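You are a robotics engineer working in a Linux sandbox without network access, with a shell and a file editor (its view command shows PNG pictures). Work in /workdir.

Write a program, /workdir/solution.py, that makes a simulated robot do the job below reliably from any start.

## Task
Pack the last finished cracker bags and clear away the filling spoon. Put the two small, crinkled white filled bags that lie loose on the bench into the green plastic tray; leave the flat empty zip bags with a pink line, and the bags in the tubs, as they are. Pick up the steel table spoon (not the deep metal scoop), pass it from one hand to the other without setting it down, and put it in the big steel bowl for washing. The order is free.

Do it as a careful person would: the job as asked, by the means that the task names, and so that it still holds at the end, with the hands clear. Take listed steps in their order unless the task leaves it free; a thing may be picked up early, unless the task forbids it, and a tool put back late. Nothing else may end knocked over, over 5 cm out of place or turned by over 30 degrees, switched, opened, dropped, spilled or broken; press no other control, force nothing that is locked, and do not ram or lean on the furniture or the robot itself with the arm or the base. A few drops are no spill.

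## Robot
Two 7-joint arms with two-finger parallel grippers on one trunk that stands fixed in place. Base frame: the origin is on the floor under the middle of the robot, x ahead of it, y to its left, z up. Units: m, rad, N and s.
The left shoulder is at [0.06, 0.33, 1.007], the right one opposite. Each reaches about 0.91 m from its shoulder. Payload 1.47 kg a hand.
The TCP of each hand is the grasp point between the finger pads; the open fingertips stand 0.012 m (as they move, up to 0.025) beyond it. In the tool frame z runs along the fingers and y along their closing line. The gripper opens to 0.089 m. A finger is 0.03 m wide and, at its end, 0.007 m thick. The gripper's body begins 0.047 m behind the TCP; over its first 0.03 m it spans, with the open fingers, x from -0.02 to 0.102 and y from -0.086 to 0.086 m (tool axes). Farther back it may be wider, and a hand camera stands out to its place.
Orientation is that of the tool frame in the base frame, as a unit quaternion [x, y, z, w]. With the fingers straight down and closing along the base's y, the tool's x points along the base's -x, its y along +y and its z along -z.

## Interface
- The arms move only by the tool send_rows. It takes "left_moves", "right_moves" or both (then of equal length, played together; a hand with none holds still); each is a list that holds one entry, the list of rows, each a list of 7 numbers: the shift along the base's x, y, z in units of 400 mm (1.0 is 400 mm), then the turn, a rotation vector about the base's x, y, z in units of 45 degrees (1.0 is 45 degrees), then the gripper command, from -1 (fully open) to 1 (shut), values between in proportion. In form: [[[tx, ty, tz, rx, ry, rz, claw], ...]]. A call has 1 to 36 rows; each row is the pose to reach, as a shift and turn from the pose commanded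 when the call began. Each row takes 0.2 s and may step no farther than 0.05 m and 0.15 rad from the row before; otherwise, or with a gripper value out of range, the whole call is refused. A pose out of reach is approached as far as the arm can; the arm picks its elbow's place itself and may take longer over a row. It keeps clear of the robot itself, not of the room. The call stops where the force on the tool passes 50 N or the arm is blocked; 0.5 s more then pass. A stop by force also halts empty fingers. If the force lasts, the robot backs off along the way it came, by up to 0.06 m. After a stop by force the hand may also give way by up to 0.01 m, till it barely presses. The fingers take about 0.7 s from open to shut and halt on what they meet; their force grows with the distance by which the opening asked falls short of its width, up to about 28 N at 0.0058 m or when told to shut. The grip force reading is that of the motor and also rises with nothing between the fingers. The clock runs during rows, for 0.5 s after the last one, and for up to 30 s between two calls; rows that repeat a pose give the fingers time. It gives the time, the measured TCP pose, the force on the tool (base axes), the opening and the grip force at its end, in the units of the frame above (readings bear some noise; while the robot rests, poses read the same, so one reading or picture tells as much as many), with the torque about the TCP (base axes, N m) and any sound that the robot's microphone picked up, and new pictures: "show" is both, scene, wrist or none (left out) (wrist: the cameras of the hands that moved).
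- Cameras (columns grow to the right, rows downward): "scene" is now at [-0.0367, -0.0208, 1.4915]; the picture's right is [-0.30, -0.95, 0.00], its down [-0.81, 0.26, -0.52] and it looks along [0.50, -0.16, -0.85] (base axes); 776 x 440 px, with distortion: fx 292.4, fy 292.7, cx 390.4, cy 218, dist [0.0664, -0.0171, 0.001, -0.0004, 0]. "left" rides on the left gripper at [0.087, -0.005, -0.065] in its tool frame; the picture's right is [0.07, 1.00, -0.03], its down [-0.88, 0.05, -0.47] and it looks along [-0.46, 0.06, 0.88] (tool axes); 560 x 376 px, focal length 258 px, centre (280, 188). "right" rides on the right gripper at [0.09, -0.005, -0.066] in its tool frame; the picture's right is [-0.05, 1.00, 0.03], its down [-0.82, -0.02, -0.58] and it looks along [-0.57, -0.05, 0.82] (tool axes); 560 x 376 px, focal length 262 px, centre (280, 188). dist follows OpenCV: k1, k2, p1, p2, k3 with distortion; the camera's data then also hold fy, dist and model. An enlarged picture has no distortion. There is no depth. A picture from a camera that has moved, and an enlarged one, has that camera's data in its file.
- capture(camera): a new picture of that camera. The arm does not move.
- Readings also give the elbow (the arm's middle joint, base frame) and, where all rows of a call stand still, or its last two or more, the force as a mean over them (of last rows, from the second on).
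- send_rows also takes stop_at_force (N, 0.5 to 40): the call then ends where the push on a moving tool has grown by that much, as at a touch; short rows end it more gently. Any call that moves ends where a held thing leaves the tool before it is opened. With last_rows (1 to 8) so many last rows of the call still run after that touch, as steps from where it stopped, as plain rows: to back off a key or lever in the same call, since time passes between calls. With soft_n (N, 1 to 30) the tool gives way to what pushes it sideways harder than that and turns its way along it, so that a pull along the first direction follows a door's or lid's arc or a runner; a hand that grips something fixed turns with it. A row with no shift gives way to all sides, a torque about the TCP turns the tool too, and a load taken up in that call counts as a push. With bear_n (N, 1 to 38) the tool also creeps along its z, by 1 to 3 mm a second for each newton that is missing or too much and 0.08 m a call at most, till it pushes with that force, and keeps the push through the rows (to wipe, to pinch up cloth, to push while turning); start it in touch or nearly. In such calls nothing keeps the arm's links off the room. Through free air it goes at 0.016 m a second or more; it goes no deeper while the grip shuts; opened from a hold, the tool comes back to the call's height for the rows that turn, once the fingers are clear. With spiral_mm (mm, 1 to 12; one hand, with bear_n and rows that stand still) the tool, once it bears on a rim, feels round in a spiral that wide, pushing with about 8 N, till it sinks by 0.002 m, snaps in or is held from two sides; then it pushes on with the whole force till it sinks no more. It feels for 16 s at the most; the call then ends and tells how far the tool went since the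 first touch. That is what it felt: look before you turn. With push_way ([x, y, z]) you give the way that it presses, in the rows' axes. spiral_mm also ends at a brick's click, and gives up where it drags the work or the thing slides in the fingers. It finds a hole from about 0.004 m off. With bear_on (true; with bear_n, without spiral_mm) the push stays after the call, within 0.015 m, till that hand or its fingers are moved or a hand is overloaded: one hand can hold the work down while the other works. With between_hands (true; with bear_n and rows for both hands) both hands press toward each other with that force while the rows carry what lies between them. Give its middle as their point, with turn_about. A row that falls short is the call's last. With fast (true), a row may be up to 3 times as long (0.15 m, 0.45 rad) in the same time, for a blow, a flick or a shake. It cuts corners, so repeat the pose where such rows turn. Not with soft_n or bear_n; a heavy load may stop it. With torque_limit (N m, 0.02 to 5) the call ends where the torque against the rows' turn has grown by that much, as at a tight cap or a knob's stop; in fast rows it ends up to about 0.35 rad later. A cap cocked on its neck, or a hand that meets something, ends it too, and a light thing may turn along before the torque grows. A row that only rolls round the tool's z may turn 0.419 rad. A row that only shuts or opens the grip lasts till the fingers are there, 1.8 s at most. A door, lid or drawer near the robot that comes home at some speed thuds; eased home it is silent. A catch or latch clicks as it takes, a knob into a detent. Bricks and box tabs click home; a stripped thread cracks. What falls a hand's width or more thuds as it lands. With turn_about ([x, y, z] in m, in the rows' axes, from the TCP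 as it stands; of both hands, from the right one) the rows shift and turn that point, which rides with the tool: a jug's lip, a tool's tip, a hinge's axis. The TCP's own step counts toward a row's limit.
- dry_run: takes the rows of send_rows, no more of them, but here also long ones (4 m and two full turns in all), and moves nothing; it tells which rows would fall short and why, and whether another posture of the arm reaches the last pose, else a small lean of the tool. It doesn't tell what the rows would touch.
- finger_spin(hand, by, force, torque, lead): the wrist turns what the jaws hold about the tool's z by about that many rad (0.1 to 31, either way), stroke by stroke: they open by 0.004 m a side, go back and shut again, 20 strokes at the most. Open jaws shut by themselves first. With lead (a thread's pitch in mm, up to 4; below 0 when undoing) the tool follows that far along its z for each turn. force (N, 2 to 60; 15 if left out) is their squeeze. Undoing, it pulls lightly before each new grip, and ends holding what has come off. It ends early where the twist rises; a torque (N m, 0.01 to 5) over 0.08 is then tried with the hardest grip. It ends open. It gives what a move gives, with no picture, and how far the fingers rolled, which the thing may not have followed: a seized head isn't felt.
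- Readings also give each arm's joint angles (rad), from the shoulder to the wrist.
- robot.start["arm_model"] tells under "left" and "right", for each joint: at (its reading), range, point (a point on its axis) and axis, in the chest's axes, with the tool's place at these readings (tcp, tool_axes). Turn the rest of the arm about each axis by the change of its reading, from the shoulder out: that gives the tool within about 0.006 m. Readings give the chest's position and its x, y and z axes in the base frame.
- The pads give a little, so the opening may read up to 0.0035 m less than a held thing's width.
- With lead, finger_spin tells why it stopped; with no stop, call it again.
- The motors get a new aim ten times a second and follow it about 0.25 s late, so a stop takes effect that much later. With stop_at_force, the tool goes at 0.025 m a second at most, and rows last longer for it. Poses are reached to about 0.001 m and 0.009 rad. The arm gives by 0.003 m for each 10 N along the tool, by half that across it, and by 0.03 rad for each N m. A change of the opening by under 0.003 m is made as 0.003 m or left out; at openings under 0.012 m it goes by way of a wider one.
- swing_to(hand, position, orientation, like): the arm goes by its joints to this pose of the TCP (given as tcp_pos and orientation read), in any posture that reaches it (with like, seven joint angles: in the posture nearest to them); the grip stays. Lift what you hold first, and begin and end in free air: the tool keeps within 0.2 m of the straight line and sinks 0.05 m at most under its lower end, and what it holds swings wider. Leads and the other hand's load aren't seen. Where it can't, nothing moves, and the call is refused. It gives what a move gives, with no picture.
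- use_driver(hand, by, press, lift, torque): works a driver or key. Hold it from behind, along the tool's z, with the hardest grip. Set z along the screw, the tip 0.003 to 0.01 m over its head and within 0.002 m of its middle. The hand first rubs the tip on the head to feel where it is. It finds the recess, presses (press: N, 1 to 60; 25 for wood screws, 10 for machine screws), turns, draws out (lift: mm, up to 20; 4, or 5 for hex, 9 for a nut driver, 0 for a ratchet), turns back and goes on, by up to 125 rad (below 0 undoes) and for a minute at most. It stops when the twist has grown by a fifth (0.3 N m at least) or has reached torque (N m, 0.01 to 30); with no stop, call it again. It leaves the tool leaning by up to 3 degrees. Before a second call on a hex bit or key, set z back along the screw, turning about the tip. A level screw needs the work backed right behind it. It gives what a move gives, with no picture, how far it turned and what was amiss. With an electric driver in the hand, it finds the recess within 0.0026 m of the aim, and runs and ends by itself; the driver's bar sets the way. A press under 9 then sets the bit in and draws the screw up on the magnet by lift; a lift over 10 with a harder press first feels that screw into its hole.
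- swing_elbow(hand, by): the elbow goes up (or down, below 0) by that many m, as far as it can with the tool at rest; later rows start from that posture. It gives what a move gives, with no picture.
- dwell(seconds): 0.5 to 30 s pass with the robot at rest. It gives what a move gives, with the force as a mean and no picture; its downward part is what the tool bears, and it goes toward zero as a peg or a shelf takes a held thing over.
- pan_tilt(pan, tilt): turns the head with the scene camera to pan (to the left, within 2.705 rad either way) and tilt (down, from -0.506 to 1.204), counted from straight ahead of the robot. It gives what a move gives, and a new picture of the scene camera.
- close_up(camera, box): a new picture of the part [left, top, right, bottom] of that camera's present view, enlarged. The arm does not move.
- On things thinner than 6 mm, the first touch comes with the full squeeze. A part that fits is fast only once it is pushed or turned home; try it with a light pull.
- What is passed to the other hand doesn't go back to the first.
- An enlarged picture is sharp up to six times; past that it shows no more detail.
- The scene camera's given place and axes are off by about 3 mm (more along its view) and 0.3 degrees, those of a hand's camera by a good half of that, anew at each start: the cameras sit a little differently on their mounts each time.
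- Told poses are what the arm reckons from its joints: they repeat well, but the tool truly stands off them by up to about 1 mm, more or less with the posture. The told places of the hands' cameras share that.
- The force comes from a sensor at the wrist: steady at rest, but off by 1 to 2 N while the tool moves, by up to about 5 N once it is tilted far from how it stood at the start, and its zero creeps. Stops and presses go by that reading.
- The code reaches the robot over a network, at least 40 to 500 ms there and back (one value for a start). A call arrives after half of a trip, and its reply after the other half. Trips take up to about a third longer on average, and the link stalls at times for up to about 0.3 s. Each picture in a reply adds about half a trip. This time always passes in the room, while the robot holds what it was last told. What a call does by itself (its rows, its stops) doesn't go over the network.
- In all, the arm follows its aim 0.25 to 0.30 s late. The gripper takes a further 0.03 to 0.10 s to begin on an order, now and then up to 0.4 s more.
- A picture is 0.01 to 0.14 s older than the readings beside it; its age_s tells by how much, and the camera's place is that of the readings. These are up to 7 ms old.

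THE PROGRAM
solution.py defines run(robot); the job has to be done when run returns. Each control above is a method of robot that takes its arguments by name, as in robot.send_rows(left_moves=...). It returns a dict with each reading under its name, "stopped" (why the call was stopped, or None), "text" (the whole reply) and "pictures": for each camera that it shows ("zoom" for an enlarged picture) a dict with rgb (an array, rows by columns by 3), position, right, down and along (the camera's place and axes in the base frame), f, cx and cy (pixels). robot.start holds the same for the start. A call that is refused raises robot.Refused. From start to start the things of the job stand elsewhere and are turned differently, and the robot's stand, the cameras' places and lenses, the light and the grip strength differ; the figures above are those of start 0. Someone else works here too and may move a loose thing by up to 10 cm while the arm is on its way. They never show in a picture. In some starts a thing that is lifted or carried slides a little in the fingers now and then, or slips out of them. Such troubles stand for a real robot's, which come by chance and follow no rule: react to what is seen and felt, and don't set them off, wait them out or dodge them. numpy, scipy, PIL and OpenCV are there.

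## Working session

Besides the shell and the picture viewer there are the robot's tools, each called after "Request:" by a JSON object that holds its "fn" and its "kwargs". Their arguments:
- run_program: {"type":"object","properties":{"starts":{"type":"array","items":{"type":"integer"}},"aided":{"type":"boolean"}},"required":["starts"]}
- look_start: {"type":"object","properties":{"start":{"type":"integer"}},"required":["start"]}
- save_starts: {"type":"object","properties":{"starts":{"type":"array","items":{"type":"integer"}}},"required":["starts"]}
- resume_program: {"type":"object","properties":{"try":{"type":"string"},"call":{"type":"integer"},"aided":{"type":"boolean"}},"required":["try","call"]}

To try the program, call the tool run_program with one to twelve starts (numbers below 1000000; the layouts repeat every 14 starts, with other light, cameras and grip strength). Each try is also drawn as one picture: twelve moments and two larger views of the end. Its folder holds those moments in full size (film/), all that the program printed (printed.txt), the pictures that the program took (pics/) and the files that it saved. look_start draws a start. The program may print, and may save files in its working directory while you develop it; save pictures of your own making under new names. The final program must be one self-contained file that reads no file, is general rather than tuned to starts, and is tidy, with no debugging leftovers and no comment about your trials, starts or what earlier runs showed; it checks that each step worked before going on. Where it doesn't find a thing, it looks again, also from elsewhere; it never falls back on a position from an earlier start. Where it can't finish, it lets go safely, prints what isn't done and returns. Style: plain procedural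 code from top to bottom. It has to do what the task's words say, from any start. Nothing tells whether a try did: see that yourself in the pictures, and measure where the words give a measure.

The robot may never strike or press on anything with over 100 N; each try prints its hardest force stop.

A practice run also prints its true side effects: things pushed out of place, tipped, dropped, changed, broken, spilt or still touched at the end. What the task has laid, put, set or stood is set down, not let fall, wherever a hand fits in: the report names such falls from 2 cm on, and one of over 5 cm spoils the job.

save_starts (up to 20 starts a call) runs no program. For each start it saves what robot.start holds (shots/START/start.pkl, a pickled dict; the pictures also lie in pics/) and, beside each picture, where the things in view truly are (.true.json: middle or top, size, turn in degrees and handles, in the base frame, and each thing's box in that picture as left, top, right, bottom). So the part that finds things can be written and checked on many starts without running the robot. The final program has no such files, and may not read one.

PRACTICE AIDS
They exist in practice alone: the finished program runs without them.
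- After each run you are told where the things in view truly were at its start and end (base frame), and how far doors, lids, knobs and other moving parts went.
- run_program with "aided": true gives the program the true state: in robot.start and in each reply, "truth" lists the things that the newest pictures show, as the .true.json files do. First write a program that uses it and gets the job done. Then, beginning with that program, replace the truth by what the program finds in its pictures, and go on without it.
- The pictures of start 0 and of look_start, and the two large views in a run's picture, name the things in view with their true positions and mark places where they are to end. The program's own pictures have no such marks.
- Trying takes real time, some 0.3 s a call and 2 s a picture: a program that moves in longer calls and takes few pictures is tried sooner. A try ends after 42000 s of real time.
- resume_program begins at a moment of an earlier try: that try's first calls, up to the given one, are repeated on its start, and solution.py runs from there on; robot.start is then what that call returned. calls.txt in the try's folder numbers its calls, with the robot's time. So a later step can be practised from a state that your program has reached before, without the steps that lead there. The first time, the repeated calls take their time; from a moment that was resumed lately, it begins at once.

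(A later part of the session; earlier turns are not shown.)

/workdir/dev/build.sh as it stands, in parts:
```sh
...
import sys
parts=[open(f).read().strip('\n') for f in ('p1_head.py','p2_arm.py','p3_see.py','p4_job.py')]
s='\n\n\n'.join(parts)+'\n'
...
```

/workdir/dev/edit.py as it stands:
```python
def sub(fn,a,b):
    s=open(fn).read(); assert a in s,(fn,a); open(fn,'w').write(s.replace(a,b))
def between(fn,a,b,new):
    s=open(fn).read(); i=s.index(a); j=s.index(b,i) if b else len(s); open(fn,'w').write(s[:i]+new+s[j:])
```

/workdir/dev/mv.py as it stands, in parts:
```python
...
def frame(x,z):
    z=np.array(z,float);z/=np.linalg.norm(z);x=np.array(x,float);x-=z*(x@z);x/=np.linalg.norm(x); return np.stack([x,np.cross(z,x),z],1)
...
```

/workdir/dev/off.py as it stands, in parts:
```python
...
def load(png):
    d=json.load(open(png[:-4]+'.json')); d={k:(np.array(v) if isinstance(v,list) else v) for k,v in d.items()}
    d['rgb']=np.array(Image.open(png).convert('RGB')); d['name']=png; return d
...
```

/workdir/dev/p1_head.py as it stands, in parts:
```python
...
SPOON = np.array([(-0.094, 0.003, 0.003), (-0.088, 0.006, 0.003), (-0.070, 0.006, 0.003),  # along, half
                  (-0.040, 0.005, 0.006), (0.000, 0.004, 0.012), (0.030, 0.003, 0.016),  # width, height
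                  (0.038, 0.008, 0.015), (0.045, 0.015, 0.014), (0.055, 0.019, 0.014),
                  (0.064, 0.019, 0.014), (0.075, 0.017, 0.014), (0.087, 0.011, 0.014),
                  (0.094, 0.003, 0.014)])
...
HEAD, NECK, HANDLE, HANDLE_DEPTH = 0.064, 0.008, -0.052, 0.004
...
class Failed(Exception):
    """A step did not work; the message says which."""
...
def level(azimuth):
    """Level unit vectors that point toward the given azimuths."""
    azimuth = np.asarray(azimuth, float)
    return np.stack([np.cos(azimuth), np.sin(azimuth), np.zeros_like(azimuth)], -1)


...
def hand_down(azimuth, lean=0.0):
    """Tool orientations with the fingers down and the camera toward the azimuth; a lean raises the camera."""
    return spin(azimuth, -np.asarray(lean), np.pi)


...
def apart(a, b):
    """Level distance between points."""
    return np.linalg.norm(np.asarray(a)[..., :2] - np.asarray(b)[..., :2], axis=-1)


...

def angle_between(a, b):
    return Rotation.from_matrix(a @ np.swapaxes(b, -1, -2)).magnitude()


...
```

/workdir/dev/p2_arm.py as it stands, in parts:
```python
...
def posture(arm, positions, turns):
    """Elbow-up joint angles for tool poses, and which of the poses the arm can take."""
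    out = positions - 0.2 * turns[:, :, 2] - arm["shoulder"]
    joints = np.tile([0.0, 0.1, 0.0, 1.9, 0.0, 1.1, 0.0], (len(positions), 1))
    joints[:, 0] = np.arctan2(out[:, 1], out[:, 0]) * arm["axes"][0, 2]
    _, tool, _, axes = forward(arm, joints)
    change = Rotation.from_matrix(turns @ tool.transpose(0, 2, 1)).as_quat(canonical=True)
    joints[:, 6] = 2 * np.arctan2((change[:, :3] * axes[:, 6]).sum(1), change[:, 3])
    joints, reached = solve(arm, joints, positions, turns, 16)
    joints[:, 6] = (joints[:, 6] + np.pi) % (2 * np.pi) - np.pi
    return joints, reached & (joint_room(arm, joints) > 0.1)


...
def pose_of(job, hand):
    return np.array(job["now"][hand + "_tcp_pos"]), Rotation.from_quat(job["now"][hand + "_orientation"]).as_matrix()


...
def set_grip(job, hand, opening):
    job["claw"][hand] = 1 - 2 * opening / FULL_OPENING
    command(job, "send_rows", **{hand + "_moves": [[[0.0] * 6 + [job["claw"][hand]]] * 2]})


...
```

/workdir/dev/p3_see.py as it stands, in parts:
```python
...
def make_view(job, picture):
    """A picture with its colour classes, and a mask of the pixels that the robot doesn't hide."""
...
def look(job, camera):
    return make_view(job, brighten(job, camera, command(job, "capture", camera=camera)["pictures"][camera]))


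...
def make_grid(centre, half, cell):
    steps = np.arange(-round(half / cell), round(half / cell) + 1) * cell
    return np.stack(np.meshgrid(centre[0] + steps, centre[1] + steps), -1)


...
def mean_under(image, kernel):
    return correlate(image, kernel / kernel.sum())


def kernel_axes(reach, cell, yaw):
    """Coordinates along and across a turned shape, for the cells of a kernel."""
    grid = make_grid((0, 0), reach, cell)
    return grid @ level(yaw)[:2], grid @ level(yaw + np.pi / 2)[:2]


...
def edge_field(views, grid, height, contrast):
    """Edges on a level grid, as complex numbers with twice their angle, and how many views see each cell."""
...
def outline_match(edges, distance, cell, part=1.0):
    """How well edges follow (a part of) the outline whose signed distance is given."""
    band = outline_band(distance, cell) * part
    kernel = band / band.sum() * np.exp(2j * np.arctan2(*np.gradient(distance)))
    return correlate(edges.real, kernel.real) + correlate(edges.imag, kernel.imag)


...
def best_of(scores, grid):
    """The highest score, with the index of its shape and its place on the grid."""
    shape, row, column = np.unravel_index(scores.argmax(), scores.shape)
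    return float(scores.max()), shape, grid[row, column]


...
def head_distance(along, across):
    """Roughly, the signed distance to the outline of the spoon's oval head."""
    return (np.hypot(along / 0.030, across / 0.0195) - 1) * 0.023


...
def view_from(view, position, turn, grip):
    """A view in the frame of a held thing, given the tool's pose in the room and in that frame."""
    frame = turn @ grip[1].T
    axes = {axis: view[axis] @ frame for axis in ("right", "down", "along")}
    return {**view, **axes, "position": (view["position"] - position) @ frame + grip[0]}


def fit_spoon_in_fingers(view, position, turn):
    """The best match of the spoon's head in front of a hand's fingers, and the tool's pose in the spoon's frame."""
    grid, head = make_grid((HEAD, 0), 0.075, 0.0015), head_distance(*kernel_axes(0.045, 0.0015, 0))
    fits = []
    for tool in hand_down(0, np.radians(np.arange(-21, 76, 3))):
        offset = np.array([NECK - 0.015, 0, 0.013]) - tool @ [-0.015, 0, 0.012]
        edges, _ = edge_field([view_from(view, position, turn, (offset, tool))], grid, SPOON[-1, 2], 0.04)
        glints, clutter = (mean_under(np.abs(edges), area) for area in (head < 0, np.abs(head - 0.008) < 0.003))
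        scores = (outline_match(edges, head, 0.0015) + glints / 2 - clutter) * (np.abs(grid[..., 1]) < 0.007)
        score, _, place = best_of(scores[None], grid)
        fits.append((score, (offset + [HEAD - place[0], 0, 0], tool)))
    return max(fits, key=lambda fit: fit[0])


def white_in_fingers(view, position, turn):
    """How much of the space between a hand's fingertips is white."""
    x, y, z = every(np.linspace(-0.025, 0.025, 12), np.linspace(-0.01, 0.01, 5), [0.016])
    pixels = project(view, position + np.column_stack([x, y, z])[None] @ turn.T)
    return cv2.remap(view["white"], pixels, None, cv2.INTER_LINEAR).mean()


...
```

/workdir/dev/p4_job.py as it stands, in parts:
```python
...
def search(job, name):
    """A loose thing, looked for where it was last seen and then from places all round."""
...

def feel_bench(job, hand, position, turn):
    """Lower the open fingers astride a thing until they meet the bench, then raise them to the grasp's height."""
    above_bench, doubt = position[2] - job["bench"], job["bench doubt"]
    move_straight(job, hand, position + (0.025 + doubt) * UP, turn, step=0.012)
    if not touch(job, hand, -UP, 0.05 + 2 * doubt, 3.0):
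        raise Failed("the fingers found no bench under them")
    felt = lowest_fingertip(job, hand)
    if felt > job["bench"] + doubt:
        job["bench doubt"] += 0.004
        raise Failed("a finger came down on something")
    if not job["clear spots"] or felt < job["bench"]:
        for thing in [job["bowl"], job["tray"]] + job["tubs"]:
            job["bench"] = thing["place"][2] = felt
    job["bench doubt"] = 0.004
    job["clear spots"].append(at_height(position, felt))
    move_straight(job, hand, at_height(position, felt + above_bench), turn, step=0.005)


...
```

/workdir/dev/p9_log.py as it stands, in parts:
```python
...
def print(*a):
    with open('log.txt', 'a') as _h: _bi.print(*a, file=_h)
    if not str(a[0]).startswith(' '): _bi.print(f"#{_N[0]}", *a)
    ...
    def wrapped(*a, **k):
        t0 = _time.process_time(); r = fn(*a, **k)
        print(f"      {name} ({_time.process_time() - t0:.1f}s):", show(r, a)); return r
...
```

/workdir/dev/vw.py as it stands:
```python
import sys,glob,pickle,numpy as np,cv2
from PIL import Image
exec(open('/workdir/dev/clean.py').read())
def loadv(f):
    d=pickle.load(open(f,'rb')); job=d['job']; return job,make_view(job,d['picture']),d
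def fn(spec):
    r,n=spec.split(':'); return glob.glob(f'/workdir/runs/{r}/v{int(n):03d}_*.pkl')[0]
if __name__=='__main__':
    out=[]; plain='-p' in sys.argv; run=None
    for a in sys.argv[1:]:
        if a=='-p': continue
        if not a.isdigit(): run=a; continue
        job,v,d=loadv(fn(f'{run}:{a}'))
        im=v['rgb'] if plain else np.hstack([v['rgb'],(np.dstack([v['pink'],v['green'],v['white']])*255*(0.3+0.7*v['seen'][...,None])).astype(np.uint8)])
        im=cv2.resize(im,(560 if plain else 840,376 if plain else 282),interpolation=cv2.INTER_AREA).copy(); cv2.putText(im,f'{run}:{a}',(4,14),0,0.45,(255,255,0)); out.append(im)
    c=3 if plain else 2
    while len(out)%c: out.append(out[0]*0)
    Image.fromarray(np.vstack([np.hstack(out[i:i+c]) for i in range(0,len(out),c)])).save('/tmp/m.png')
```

```bash
cd /workdir/dev && export OMP_NUM_THREADS=1 OPENBLAS_NUM_THREADS=1 && python3 - <<'E'
from edit import *
sub('p1_head.py','def angle_between(a, b):','''def wrapped(angles):
    return (angles + np.pi) % (2 * np.pi) - np.pi


def angle_between(a, b):''')
sub('p2_arm.py','(joints[:, 6] + np.pi) % (2 * np.pi) - np.pi','wrapped(joints[:, 6])')
between('p3_see.py','def fit_spoon_in_fingers(','def white_in_fingers(','''def head_scores(view, grid, height, yaw):
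    """For each cell of a 1.5 mm grid, the match of the spoon's head in a view from close by."""
    head = head_distance(*kernel_axes(0.045, 0.0015, yaw))
    edges, _ = edge_field([view], grid, height, 0.04)
    glints, clutter = (mean_under(np.abs(edges), area) for area in (head < 0, np.abs(head - 0.008) < 0.003))
    return outline_match(edges, head, 0.0015) + glints / 2 - clutter


def spoon_still_there(job, view, spoon):
    """Whether a close view shows the head of a spoon on the bench where it was last seen."""
    head = spoon["place"] + HEAD * level(spoon["yaw"])
    grid = make_grid(head, 0.06, 0.0015)
    return head_scores(view, grid, job["bench"] + SPOON[-1, 2], spoon["yaw"])[apart(grid, head) < 0.015].max() > 0.25


def fit_spoon_in_fingers(view, position, turn):
    """The best match of the spoon's head in front of a hand's fingers, and the tool's pose in the spoon's frame."""
    grid, fits = make_grid((HEAD, 0), 0.075, 0.0015), []
    for tool in hand_down(0, np.radians(np.arange(-21, 76, 3))):
        offset = np.array([NECK - 0.015, 0, 0.013]) - tool @ [-0.015, 0, 0.012]
        scores = head_scores(view_from(view, position, turn, (offset, tool)), grid, SPOON[-1, 2], 0.0)
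        score, _, place = best_of(scores[None] * (np.abs(grid[..., 1]) < 0.007), grid)
        fits.append((score, (offset + [HEAD - place[0], 0, 0], tool)))
    return max(fits, key=lambda fit: fit[0])


''')
sub('p4_job.py','''    feel_bench(job, hand, position, turn)
    set_grip(job, hand, 0.0)
''','''    feel_bench(job, hand, position, turn)
    if not spoon_still_there(job, look(job, hand), spoon):
        raise Failed("the spoon is no longer between the fingers")
    set_grip(job, hand, 0.0)
''')
E
./build.sh && cat > t32.py <<'E'
# score of the new check on the pictures taken just after closing, at the place last seen
from vw import *
import re,os
res=[]
for run in sorted(glob.glob('../runs/0[23][0-9]_start*')):
    if not os.path.exists(run+'/log.txt') or int(run.split('/')[-1][:3])<24: continue
    last=None; armed=False
    for l in open(run+'/log.txt'):
        m=re.search(r"find_loose.*\('spoon', (\[.*\])\)",l)
        if m and eval(m.group(1)): last=eval(m.group(1))[0]; armed=True
        m=re.match(r"\s+#(\d+) .*capture (\w+) \[look<look_at_neck_grip<pick_spoon",l)
        if m and armed:
            armed=False
            f=f'{run}/v{int(m.group(1)):03d}_{m.group(2)}.pkl'
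            if not os.path.exists(f): continue
            d=pickle.load(open(f,'rb')); job=d['job']; h=m.group(2); job['now'][h+'_width']=0.04
            v=make_view(job,d['picture'])
            yaw=np.radians(last[1]); head=np.array(last[0]+[0])+HEAD*level(yaw); grid=make_grid(head,0.06,0.0015)
            s=head_scores(v,grid,job['bench']+SPOON[-1,2],yaw)*(apart(grid,head)<0.015); sc,_,pl=best_of(s[None],grid)
            fit=fit_spoon_in_fingers(v,*pose_of(job,h))
            res.append((round(sc,2),round(float(apart(pl,head)),4),round(fit[0],2),round((fit[1][0]+0.012*fit[1][1][:,2])[0],3),run[8:],m.group(1)))
res.sort()
for r in res[:16]: print(r)
print(len(res),np.percentile([r[0] for r in res],[25,50,75]),max(r[1] for r in res if r[0]>0.4))
import json
j=json.load(open('../runs/036_start90029/pics/092_right.json')); pic={k:np.array(v) for k,v in j.items()}; pic['rgb']=np.array(Image.open('../runs/036_start90029/pics/092_right.png').convert('RGB'))
import vw
vw.balls_now=lambda j,h:([],[])
v=vw.make_view({},pic); yaw=np.radians(-14); head=np.array([0.394,-0.193,0])+HEAD*level(yaw); grid=make_grid(head,0.06,0.0015)
print('90029',head_scores(v,grid,0.711+0.014,yaw)[apart(grid,head)<0.015].max())
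E
python3 t32.py
```

```text
1508 lines
(0.07, 0.0138, 0.32, np.float64(0.051), '034_start31034', '75')
(0.5, 0.0, 0.54, np.float64(0.006), '034_start420022', '76')
(0.6, 0.0075, 0.7, np.float64(0.006), '034_start850025', '75')
(0.62, 0.003, 0.68, np.float64(0.009), '034_start31034', '89')
(0.64, 0.0034, 0.77, np.float64(0.008), '037_start90029', '72')
(0.67, 0.0, 0.69, np.float64(0.005), '034_start420001', '74')
(0.68, 0.0, 0.72, np.float64(0.008), '037_start90023', '87')
(0.68, 0.0015, 0.67, np.float64(0.009), '034_start7002', '73')
(0.68, 0.0042, 0.73, np.float64(0.009), '034_start7002', '90')
(0.71, 0.0047, 0.71, np.float64(0.006), '034_start7002', '106')
(0.72, 0.0021, 0.76, np.float64(0.011), '037_start90023', '71')
(0.72, 0.003, 0.79, np.float64(0.006), '034_start420020', '72')
(0.74, 0.0015, 0.74, np.float64(0.008), '034_start850016', '72')
(0.75, 0.0, 0.81, np.float64(0.005), '034_start20015', '72')
(0.75, 0.0015, 0.76, np.float64(0.009), '034_start420039', '75')
(0.75, 0.0042, 0.78, np.float64(0.008), '034_start850023', '76')
24 [0.6775 0.73   0.82  ] 0.0075
90029 0.16289136
```

Request:
{"fn": "run_program", "kwargs": {"starts": [90009,140003,140017,140031,140005,140006,140009,140010,140011,140012,140013,140008]}}

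```text
start 90009: the program ran to its end; ended at 249 s after 100 calls; force stops 0; side effects: none; picture: runs/038_start90009/film.png
truly, at the start (base frame, m): fresh cracker bag middle [0.364, -0.172, 0.737], turned 52.0 degrees; green tray top [0.933, -0.309, 0.731], turned -177.0 degrees; fresh cracker bag middle [0.483, -0.198, 0.737], turned 85.0 degrees; spoon middle [0.352, -0.273, 0.736], turned 9.0 degrees; mixing bowl top [0.347, 0.083, 0.731], turned 99.0 degrees; mixed cracker bag middle [0.536, 0.056, 0.915], turned -115.0 degrees; mixed cracker bag middle [0.511, -0.009, 0.893], turned -81.0 degrees; mixed cracker bag middle [0.569, -0.006, 0.915], turned -95.0 degrees; mixed cracker bag middle [0.568, -0.038, 0.924], turned 150.0 degrees; mixed cracker bag middle [0.578, 0.051, 0.921], turned -176.0 degrees; mixed cracker bag middle [0.543, 0.024, 0.867], turned -83.0 degrees; mixed cracker bag middle [0.527, 0.05, 0.858], turned -128.0 degrees; mixed cracker bag middle [0.579, -0.001, 0.896], turned 148.0 degrees; mixed cracker bag middle [0.552, -0.074, 0.88], turned -45.0 degrees; mixed cracker bag middle [0.565, 0.007, 0.847], turned 173.0 degrees; mixed cracker bag middle [0.598, -0.026, 0.875], turned -117.0 degrees
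truly, at the end (base frame, m): fresh cracker bag middle [0.869, -0.26, 0.74]; green tray top [0.933, -0.309, 0.731], turned -177.0 degrees; fresh cracker bag middle [0.875, -0.361, 0.74]; spoon middle [0.328, 0.077, 0.775], turned 19.0 degrees
#100 cpu 45.4

start 140003: the program ran to its end; ended at 263 s after 104 calls; force stops 0; side effects: none; picture: runs/038_start140003/film.png
truly, at the start (base frame, m): fresh cracker bag middle [0.364, -0.172, 0.737], turned 52.0 degrees; green tray top [0.933, -0.309, 0.731], turned -177.0 degrees; fresh cracker bag middle [0.483, -0.198, 0.737], turned 85.0 degrees; spoon middle [0.352, -0.273, 0.736], turned 9.0 degrees; mixing bowl top [0.347, 0.083, 0.731], turned 99.0 degrees; mixed cracker bag middle [0.536, 0.056, 0.915], turned -115.0 degrees; mixed cracker bag middle [0.511, -0.009, 0.893], turned -81.0 degrees; mixed cracker bag middle [0.569, -0.006, 0.915], turned -95.0 degrees; mixed cracker bag middle [0.568, -0.038, 0.924], turned 150.0 degrees; mixed cracker bag middle [0.578, 0.051, 0.921], turned -176.0 degrees; mixed cracker bag middle [0.543, 0.024, 0.867], turned -83.0 degrees; mixed cracker bag middle [0.527, 0.05, 0.858], turned -128.0 degrees; mixed cracker bag middle [0.579, -0.001, 0.896], turned 148.0 degrees; mixed cracker bag middle [0.552, -0.074, 0.88], turned -45.0 degrees; mixed cracker bag middle [0.607, 0.094, 0.894], turned -172.0 degrees; mixed cracker bag middle [0.565, 0.007, 0.847], turned 173.0 degrees
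truly, at the end (base frame, m): fresh cracker bag middle [0.865, -0.267, 0.74]; green tray top [0.933, -0.309, 0.731], turned -177.0 degrees; fresh cracker bag middle [0.849, -0.371, 0.74]; spoon middle [0.326, 0.077, 0.775], turned 19.0 degrees
#2 REFUSED swing_to swing_to was refused
#103 cpu 51.0

start 140017: the program ran to its end; ended at 321 s after 118 calls; force stops 0; side effects: none; picture: runs/038_start140017/film.png
truly, at the start (base frame, m): fresh cracker bag middle [0.364, -0.172, 0.737], turned 52.0 degrees; green tray top [0.933, -0.309, 0.731], turned -177.0 degrees; fresh cracker bag middle [0.483, -0.198, 0.737], turned 85.0 degrees; spoon middle [0.352, -0.273, 0.736], turned 9.0 degrees; mixing bowl top [0.347, 0.083, 0.731], turned 99.0 degrees; mixed cracker bag middle [0.536, 0.056, 0.915], turned -115.0 degrees; mixed cracker bag middle [0.511, -0.009, 0.893], turned -81.0 degrees; mixed cracker bag middle [0.568, -0.038, 0.924], turned 150.0 degrees; mixed cracker bag middle [0.569, -0.006, 0.915], turned -95.0 degrees; mixed cracker bag middle [0.552, -0.074, 0.88], turned -45.0 degrees; mixed cracker bag middle [0.578, 0.051, 0.921], turned -176.0 degrees; mixed cracker bag middle [0.616, -0.09, 0.907], turned 56.0 degrees; mixed cracker bag middle [0.543, 0.024, 0.867], turned -83.0 degrees; mixed cracker bag middle [0.527, 0.05, 0.858], turned -128.0 degrees; mixed cracker bag middle [0.579, -0.001, 0.896], turned 148.0 degrees; steel mixing bowl middle [0.347, 0.083, 0.789], turned 99.0 degrees
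truly, at the end (base frame, m): fresh cracker bag middle [0.882, -0.361, 0.739]; green tray top [0.933, -0.309, 0.731], turned -177.0 degrees; fresh cracker bag middle [0.876, -0.267, 0.74]; spoon middle [0.325, 0.076, 0.775], turned 19.0 degrees
#81 Trouble: the spoon is no longer between the fingers.
#118 cpu 54.7

start 140031: the program ran to its end; ended at 240 s after 97 calls; force stops 0; side effects: none; picture: runs/038_start140031/film.png
truly, at the start (base frame, m): fresh cracker bag middle [0.364, -0.172, 0.737], turned 52.0 degrees; green tray top [0.933, -0.309, 0.731], turned -177.0 degrees; fresh cracker bag middle [0.483, -0.198, 0.737], turned 85.0 degrees; spoon middle [0.352, -0.273, 0.736], turned 9.0 degrees; mixing bowl top [0.347, 0.083, 0.731], turned 99.0 degrees; mixed cracker bag middle [0.536, 0.056, 0.915], turned -115.0 degrees; mixed cracker bag middle [0.511, -0.009, 0.893], turned -81.0 degrees; mixed cracker bag middle [0.578, 0.051, 0.921], turned -176.0 degrees; mixed cracker bag middle [0.569, -0.006, 0.915], turned -95.0 degrees; mixed cracker bag middle [0.568, -0.038, 0.924], turned 150.0 degrees; mixed cracker bag middle [0.527, 0.05, 0.858], turned -128.0 degrees; mixed cracker bag middle [0.543, 0.024, 0.867], turned -83.0 degrees; mixed cracker bag middle [0.607, 0.094, 0.894], turned -172.0 degrees; steel mixing bowl middle [0.347, 0.083, 0.789], turned 99.0 degrees; mixed cracker bag middle [0.565, 0.007, 0.847], turned 173.0 degrees; mixed cracker bag middle [0.552, -0.074, 0.88], turned -45.0 degrees
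truly, at the end (base frame, m): fresh cracker bag middle [0.879, -0.36, 0.739]; green tray top [0.933, -0.309, 0.731], turned -177.0 degrees; fresh cracker bag middle [0.873, -0.262, 0.74]; spoon middle [0.331, 0.078, 0.775], turned 19.0 degrees
#97 cpu 46.6

start 140005: the program ran to its end; ended at 318 s after 126 calls; force stops 0; side effects: none; picture: runs/038_start140005/film.png
truly, at the start (base frame, m): fresh cracker bag middle [0.368, -0.048, 0.726], turned 135.0 degrees; green tray top [0.893, -0.125, 0.72], turned 0.0 degrees; fresh cracker bag middle [0.524, -0.03, 0.726], turned 90.0 degrees; spoon middle [0.392, -0.13, 0.725], turned 11.0 degrees; mixing bowl top [0.36, 0.207, 0.72], turned -5.0 degrees; mixed cracker bag middle [0.536, 0.161, 0.881], turned -76.0 degrees; mixed cracker bag middle [0.554, 0.228, 0.904], turned -109.0 degrees; mixed cracker bag middle [0.595, 0.137, 0.913], turned 155.0 degrees; mixed cracker bag middle [0.593, 0.169, 0.904], turned -90.0 degrees; mixed cracker bag middle [0.597, 0.227, 0.91], turned -170.0 degrees; mixed cracker bag middle [0.564, 0.197, 0.856], turned -78.0 degrees; mixed cracker bag middle [0.602, 0.175, 0.885], turned 153.0 degrees; mixed cracker bag middle [0.546, 0.221, 0.847], turned -122.0 degrees; mixed cracker bag middle [0.582, 0.1, 0.869], turned -40.0 degrees; steel mixing bowl middle [0.36, 0.207, 0.778], turned -5.0 degrees; mixed cracker bag middle [0.644, 0.149, 0.902], turned 4.0 degrees
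truly, at the end (base frame, m): fresh cracker bag middle [0.8, -0.174, 0.729]; green tray top [0.893, -0.125, 0.72], turned 0.0 degrees; fresh cracker bag middle [0.836, -0.076, 0.728]; spoon middle [0.375, 0.228, 0.764], turned -125.0 degrees; mixing bowl top [0.36, 0.206, 0.72], turned -5.0 degrees; mixed cracker bag middle [0.554, 0.228, 0.904], turned -109.0 degrees; pink bowl middle [0.611, 0.535, 0.776], turned 60.0 degrees; mixed cracker bag middle [0.597, 0.227, 0.91], turned -170.0 degrees
#87 Trouble: the right hand's move ended early (stopped in row 5 (right hand): the held thing left the tool; the commanded pose is now the measured one).
#126 cpu 57.7

start 140006: the program ran to its end; ended at 230 s after 97 calls; force stops 0; side effects: none; picture: runs/038_start140006/film.png
truly, at the start (base frame, m): fresh cracker bag middle [0.417, -0.203, 0.721], turned 17.0 degrees; green tray top [0.907, -0.269, 0.715], turned 176.0 degrees; fresh cracker bag middle [0.53, -0.255, 0.721], turned -90.0 degrees; spoon middle [0.33, -0.133, 0.72], turned -91.0 degrees; mixing bowl top [0.426, 0.15, 0.715], turned -7.0 degrees; mixed cracker bag middle [0.591, 0.055, 0.877], turned -83.0 degrees; mixed cracker bag middle [0.618, 0.12, 0.9], turned -117.0 degrees; mixed cracker bag middle [0.647, 0.024, 0.909], turned 147.0 degrees; mixed cracker bag middle [0.649, 0.056, 0.899], turned -97.0 degrees; steel mixing bowl middle [0.426, 0.15, 0.774], turned -7.0 degrees; mixed cracker bag middle [0.624, 0.088, 0.851], turned -85.0 degrees; mixed cracker bag middle [0.629, -0.011, 0.864], turned -47.0 degrees; mixed cracker bag middle [0.609, 0.114, 0.842], turned -130.0 degrees; mixed cracker bag middle [0.66, 0.113, 0.905], turned -178.0 degrees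; mixed cracker bag middle [0.659, 0.061, 0.88], turned 145.0 degrees; mixed cracker bag middle [0.601, 0.041, 0.812], turned -90.0 degrees
truly, at the end (base frame, m): fresh cracker bag middle [0.825, -0.215, 0.724]; green tray top [0.907, -0.269, 0.715], turned 176.0 degrees; fresh cracker bag middle [0.818, -0.312, 0.724]; spoon middle [0.423, 0.177, 0.761], turned -80.0 degrees; mixing bowl top [0.426, 0.15, 0.715], turned -7.0 degrees
truly, parts that move: kitchen scale tare button slides from 0 (shut) to 2 (open) mm: -0 at the start, -0 to -0 on the way, -0 at the end
#97 cpu 47.6

start 140009: the program ran to its end; ended at 354 s after 147 calls; force stops 0; side effects: none; picture: runs/038_start140009/film.png
truly, at the start (base frame, m): fresh cracker bag middle [0.382, -0.052, 0.721], turned 66.0 degrees; green tray top [0.879, -0.164, 0.715], turned 3.0 degrees; fresh cracker bag middle [0.528, -0.058, 0.721], turned -88.0 degrees; spoon middle [0.394, -0.193, 0.72], turned -14.0 degrees; mixing bowl top [0.355, 0.149, 0.715], turned -8.0 degrees; mixed cracker bag middle [0.549, 0.173, 0.899], turned -107.0 degrees; mixed cracker bag middle [0.534, 0.105, 0.877], turned -74.0 degrees; mixed cracker bag middle [0.591, 0.116, 0.899], turned -88.0 degrees; mixed cracker bag middle [0.592, 0.174, 0.905], turned -168.0 degrees; mixed cracker bag middle [0.594, 0.083, 0.909], turned 157.0 degrees; mixed cracker bag middle [0.6, 0.122, 0.88], turned 155.0 degrees; mixed cracker bag middle [0.561, 0.143, 0.851], turned -76.0 degrees; mixed cracker bag middle [0.542, 0.166, 0.842], turned -120.0 degrees; mixed cracker bag middle [0.616, 0.22, 0.878], turned -164.0 degrees; mixed cracker bag middle [0.643, 0.097, 0.898], turned 6.0 degrees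; mixed cracker bag middle [0.582, 0.046, 0.864], turned -37.0 degrees
truly, at the end (base frame, m): fresh cracker bag middle [0.79, -0.223, 0.724]; green tray top [0.879, -0.164, 0.715], turned 3.0 degrees; fresh cracker bag middle [0.791, -0.123, 0.724]; spoon middle [0.363, 0.175, 0.761], turned -101.0 degrees; mixing bowl top [0.355, 0.149, 0.715], turned -8.0 degrees
#86 Trouble: the left hand has no clear way to the bowl.
#98 Trouble: the left hand's move ended early (the arm fell short).
#102 Trouble: the left hand's move ended early (the arm fell short).
#147 cpu 69.8

start 140010: the program ran to its end; ended at 301 s after 113 calls; force stops 0; side effects: none; picture: runs/038_start140010/film.png
truly, at the start (base frame, m): fresh cracker bag middle [0.228, 0.648, 0.739], turned 93.0 degrees; green tray top [0.581, 0.376, 0.733], turned -41.0 degrees; fresh cracker bag middle [0.368, 0.693, 0.739], turned 72.0 degrees; spoon middle [0.178, 0.83, 0.738], turned 47.0 degrees
truly, at the end (base frame, m): fresh cracker bag middle [0.549, 0.335, 0.742]; green tray top [0.581, 0.376, 0.733], turned -41.0 degrees; fresh cracker bag middle [0.608, 0.412, 0.742]; spoon middle [0.453, 0.975, 0.779], turned 123.0 degrees; mixing bowl top [0.441, 0.988, 0.733], turned -24.0 degrees; mixed cracker bag middle [0.552, 0.681, 0.909], turned 20.0 degrees; mixed cracker bag middle [0.563, 0.663, 0.87], turned 157.0 degrees; mixed cracker bag middle [0.544, 0.751, 0.927], turned 114.0 degrees; mixed cracker bag middle [0.511, 0.732, 0.882], turned -81.0 degrees; mixed cracker bag middle [0.589, 0.728, 0.916], turned -37.0 degrees; mixed cracker bag middle [0.632, 0.656, 0.913], turned 19.0 degrees; mixed cracker bag middle [0.619, 0.705, 0.926],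 turned 103.0 degrees; mixed cracker bag middle [0.564, 0.777, 0.917], turned -131.0 degrees; mixed cracker bag middle [0.516, 0.808, 0.895], turned -117.0 degrees; mixed cracker bag middle [0.582, 0.707, 0.844], turned 41.0 degrees; mixed cracker bag middle [0.656, 0.747, 0.941], turned -42.0 degrees
#113 cpu 46.1

start 140011: the program ran to its end; ended at 287 s after 112 calls; force stops 0; side effects: none; picture: runs/038_start140011/film.png
truly, at the start (base frame, m): fresh cracker bag middle [0.446, 0.579, 0.74], turned -47.0 degrees; green tray top [0.705, 0.205, 0.734], turned -39.0 degrees; fresh cracker bag middle [0.488, 0.469, 0.74], turned -45.0 degrees; spoon middle [0.286, 0.53, 0.738], turned 45.0 degrees; mixed cracker bag middle [0.667, 0.509, 0.91], turned 21.0 degrees; mixed cracker bag middle [0.624, 0.559, 0.883], turned -79.0 degrees; mixed cracker bag middle [0.657, 0.579, 0.927], turned 115.0 degrees; mixed cracker bag middle [0.679, 0.492, 0.87], turned 159.0 degrees; mixed cracker bag middle [0.703, 0.557, 0.916], turned -36.0 degrees; empty zip bag middle [0.564, 0.372, 0.73], its own corners [[0.531, 0.325, 0.731], [0.593, 0.323, 0.731], [0.596, 0.415, 0.731], [0.534, 0.417, 0.73]], 100% lying open; empty zip bag middle [0.568, 0.389, 0.732], its own corners [[0.545, 0.337, 0.731], [0.606, 0.347, 0.732], [0.591, 0.438, 0.732], [0.53, 0.427, 0.73]], 100% lying open; empty zip bag middle [0.579, 0.404, 0.732], its own corners [[0.635, 0.392, 0.732], [0.612, 0.45, 0.733], [0.527, 0.417, 0.731], [0.549, 0.359, 0.733]], 100% lying open; empty zip bag middle [0.584, 0.447, 0.733], its own corners [[0.619, 0.491, 0.733], [0.557, 0.496, 0.732], [0.55, 0.405, 0.733], [0.611, 0.4, 0.734]], 100% lying open; empty zip bag middle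 [0.583, 0.453, 0.73], its own corners [[0.616, 0.5, 0.731], [0.554, 0.501, 0.731], [0.551, 0.409, 0.73], [0.613, 0.408, 0.73]], 100% lying open; mixed cracker bag middle [0.689, 0.573, 0.878], turned -151.0 degrees; empty zip bag middle [0.594, 0.432, 0.732], its own corners [[0.557, 0.389, 0.731], [0.618, 0.38, 0.73], [0.631, 0.471, 0.732], [0.57, 0.48, 0.732]], 100% lying open
truly, at the end (base frame, m): fresh cracker bag middle [0.678, 0.167, 0.742]; green tray top [0.705, 0.205, 0.734], turned -39.0 degrees; fresh cracker bag middle [0.732, 0.233, 0.742]; spoon middle [0.557, 0.782, 0.779], turned 108.0 degrees; mixing bowl top [0.546, 0.806, 0.734], turned -50.0 degrees; mixed cracker bag middle [0.657, 0.579, 0.927], turned 115.0 degrees; mixed cracker bag middle [0.624, 0.559, 0.883], turned -79.0 degrees; mixed cracker bag middle [0.627, 0.635, 0.895], turned -115.0 degrees; mixed cracker bag middle [0.667, 0.509, 0.91], turned 21.0 degrees; mixed cracker bag middle [0.677, 0.605, 0.918], turned -130.0 degrees; mixed cracker bag middle [0.703, 0.557, 0.916], turned -36.0 degrees; mixed cracker bag middle [0.633, 0.546, 0.832], turned -63.0 degrees; mixed cracker bag middle [0.679, 0.492, 0.87], turned 159.0 degrees; mixed cracker bag middle [0.687, 0.604, 0.899], turned 113.0 degrees; mixed cracker bag middle [0.628, 0.618, 0.83], turned -122.0 degrees; mixed cracker bag middle [0.684, 0.675, 0.918], turned -149.0 degrees
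#112 cpu 45.5

start 140012: the program ran to its end; ended at 367 s after 148 calls; force stops 0; side effects: none; picture: runs/038_start140012/film.png
truly, at the start (base frame, m): fresh cracker bag middle [0.388, 0.01, 0.723], turned 46.0 degrees; green tray top [0.862, -0.097, 0.717], turned 3.0 degrees; fresh cracker bag middle [0.512, -0.024, 0.723], turned 93.0 degrees; spoon middle [0.345, -0.147, 0.722], turned 168.0 degrees; mixing bowl top [0.332, 0.218, 0.717], turned 2.0 degrees; mixed cracker bag middle [0.528, 0.235, 0.902], turned -106.0 degrees; mixed cracker bag middle [0.513, 0.167, 0.879], turned -73.0 degrees; mixed cracker bag middle [0.574, 0.146, 0.911], turned 158.0 degrees; mixed cracker bag middle [0.57, 0.178, 0.902], turned -87.0 degrees; mixed cracker bag middle [0.571, 0.237, 0.907], turned -168.0 degrees; mixed cracker bag middle [0.54, 0.205, 0.853], turned -75.0 degrees; mixed cracker bag middle [0.579, 0.185, 0.882], turned 156.0 degrees; mixed cracker bag middle [0.521, 0.228, 0.845], turned -120.0 degrees; mixed cracker bag middle [0.563, 0.109, 0.866], turned -37.0 degrees; steel mixing bowl middle [0.332, 0.218, 0.776], turned 2.0 degrees; mixed cracker bag middle [0.622, 0.161, 0.9], turned 7.0 degrees
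truly, at the end (base frame, m): fresh cracker bag middle [0.803, -0.15, 0.726]; green tray top [0.862, -0.097, 0.717], turned 3.0 degrees; fresh cracker bag middle [0.769, -0.052, 0.726]; spoon middle [0.344, 0.239, 0.762], turned -118.0 degrees; mixing bowl top [0.331, 0.216, 0.717], turned 3.0 degrees; kitchen scale tare button middle [0.468, 0.467, 0.733], slid to -0.0 (shut 0.0, open 0.002); mixed cracker bag middle [0.528, 0.235, 0.902], turned -106.0 degrees; pink bowl middle [0.584, 0.478, 0.774], turned -19.0 degrees; mixed cracker bag middle [0.594, 0.283, 0.88], turned -163.0 degrees; mixed cracker bag middle [0.571, 0.237, 0.907], turned -168.0 degrees
truly, parts that move: kitchen scale tare button slides from 0 (shut) to 2 (open) mm: -0 at the start, -0 to -0 on the way, -0 at the end
#74 Trouble: a finger came down on something.
#93 Trouble: the right hand's move ended early (stopped in row 4 (right hand): the held thing left the tool; the commanded pose is now the measured one).
#112 Trouble: the right hand's move ended early (stopped in row 26 (right hand): the held thing left the tool; the commanded pose is now the measured one).
#148 cpu 63.5

start 140013: the program ran to its end; ended at 258 s after 98 calls; force stops 0; side effects: none; picture: runs/038_start140013/film.png
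truly, at the start (base frame, m): fresh cracker bag middle [0.656, 0.099, 0.723], turned -76.0 degrees; green tray top [0.928, -0.373, 0.717], turned 142.0 degrees; fresh cracker bag middle [0.719, 0.0, 0.723], turned 43.0 degrees; spoon middle [0.51, 0.068, 0.722], turned -46.0 degrees
truly, at the end (base frame, m): fresh cracker bag middle [0.818, -0.353, 0.726]; green tray top [0.928, -0.373, 0.717], turned 142.0 degrees; fresh cracker bag middle [0.904, -0.3, 0.726]; spoon middle [0.782, 0.316, 0.761], turned -47.0 degrees
#98 cpu 45.3

start 140008: the program ran to its end; ended at 254 s after 96 calls; force stops 0; side effects: none; picture: runs/038_start140008/film.png
truly, at the start (base frame, m): fresh cracker bag middle [0.446, 0.128, 0.735], turned 64.0 degrees; green tray top [0.799, -0.337, 0.729], turned -40.0 degrees; fresh cracker bag middle [0.514, -0.15, 0.735], turned 143.0 degrees; spoon middle [0.354, 0.008, 0.734], turned 117.0 degrees; mixing bowl top [0.65, 0.266, 0.729], turned -42.0 degrees; mixed cracker bag middle [0.727, 0.094, 0.89], turned -116.0 degrees; mixed cracker bag middle [0.757, 0.038, 0.922], turned 114.0 degrees; mixed cracker bag middle [0.723, 0.018, 0.878], turned -80.0 degrees; steel mixing bowl middle [0.65, 0.266, 0.787], turned -42.0 degrees; mixed cracker bag middle [0.777, 0.064, 0.913], turned -131.0 degrees; mixed cracker bag middle [0.785, 0.134, 0.913], turned -150.0 degrees; mixed cracker bag middle [0.728, 0.077, 0.825], turned -123.0 degrees; mixed cracker bag middle [0.773, 0.104, 0.865], turned -118.0 degrees; mixed cracker bag middle [0.775, 0.134, 0.856], turned -163.0 degrees; mixed cracker bag middle [0.766, -0.032, 0.905], turned 20.0 degrees; mixed cracker bag middle [0.732, 0.006, 0.827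], turned -64.0 degrees
truly, at the end (base frame, m): fresh cracker bag middle [0.749, -0.351, 0.737]; green tray top [0.799, -0.337, 0.729], turned -40.0 degrees; fresh cracker bag middle [0.792, -0.259, 0.737]; spoon middle [0.641, 0.284, 0.774], turned -60.0 degrees; mixing bowl top [0.65, 0.266, 0.729], turned -42.0 degrees
#96 cpu 46.5
```

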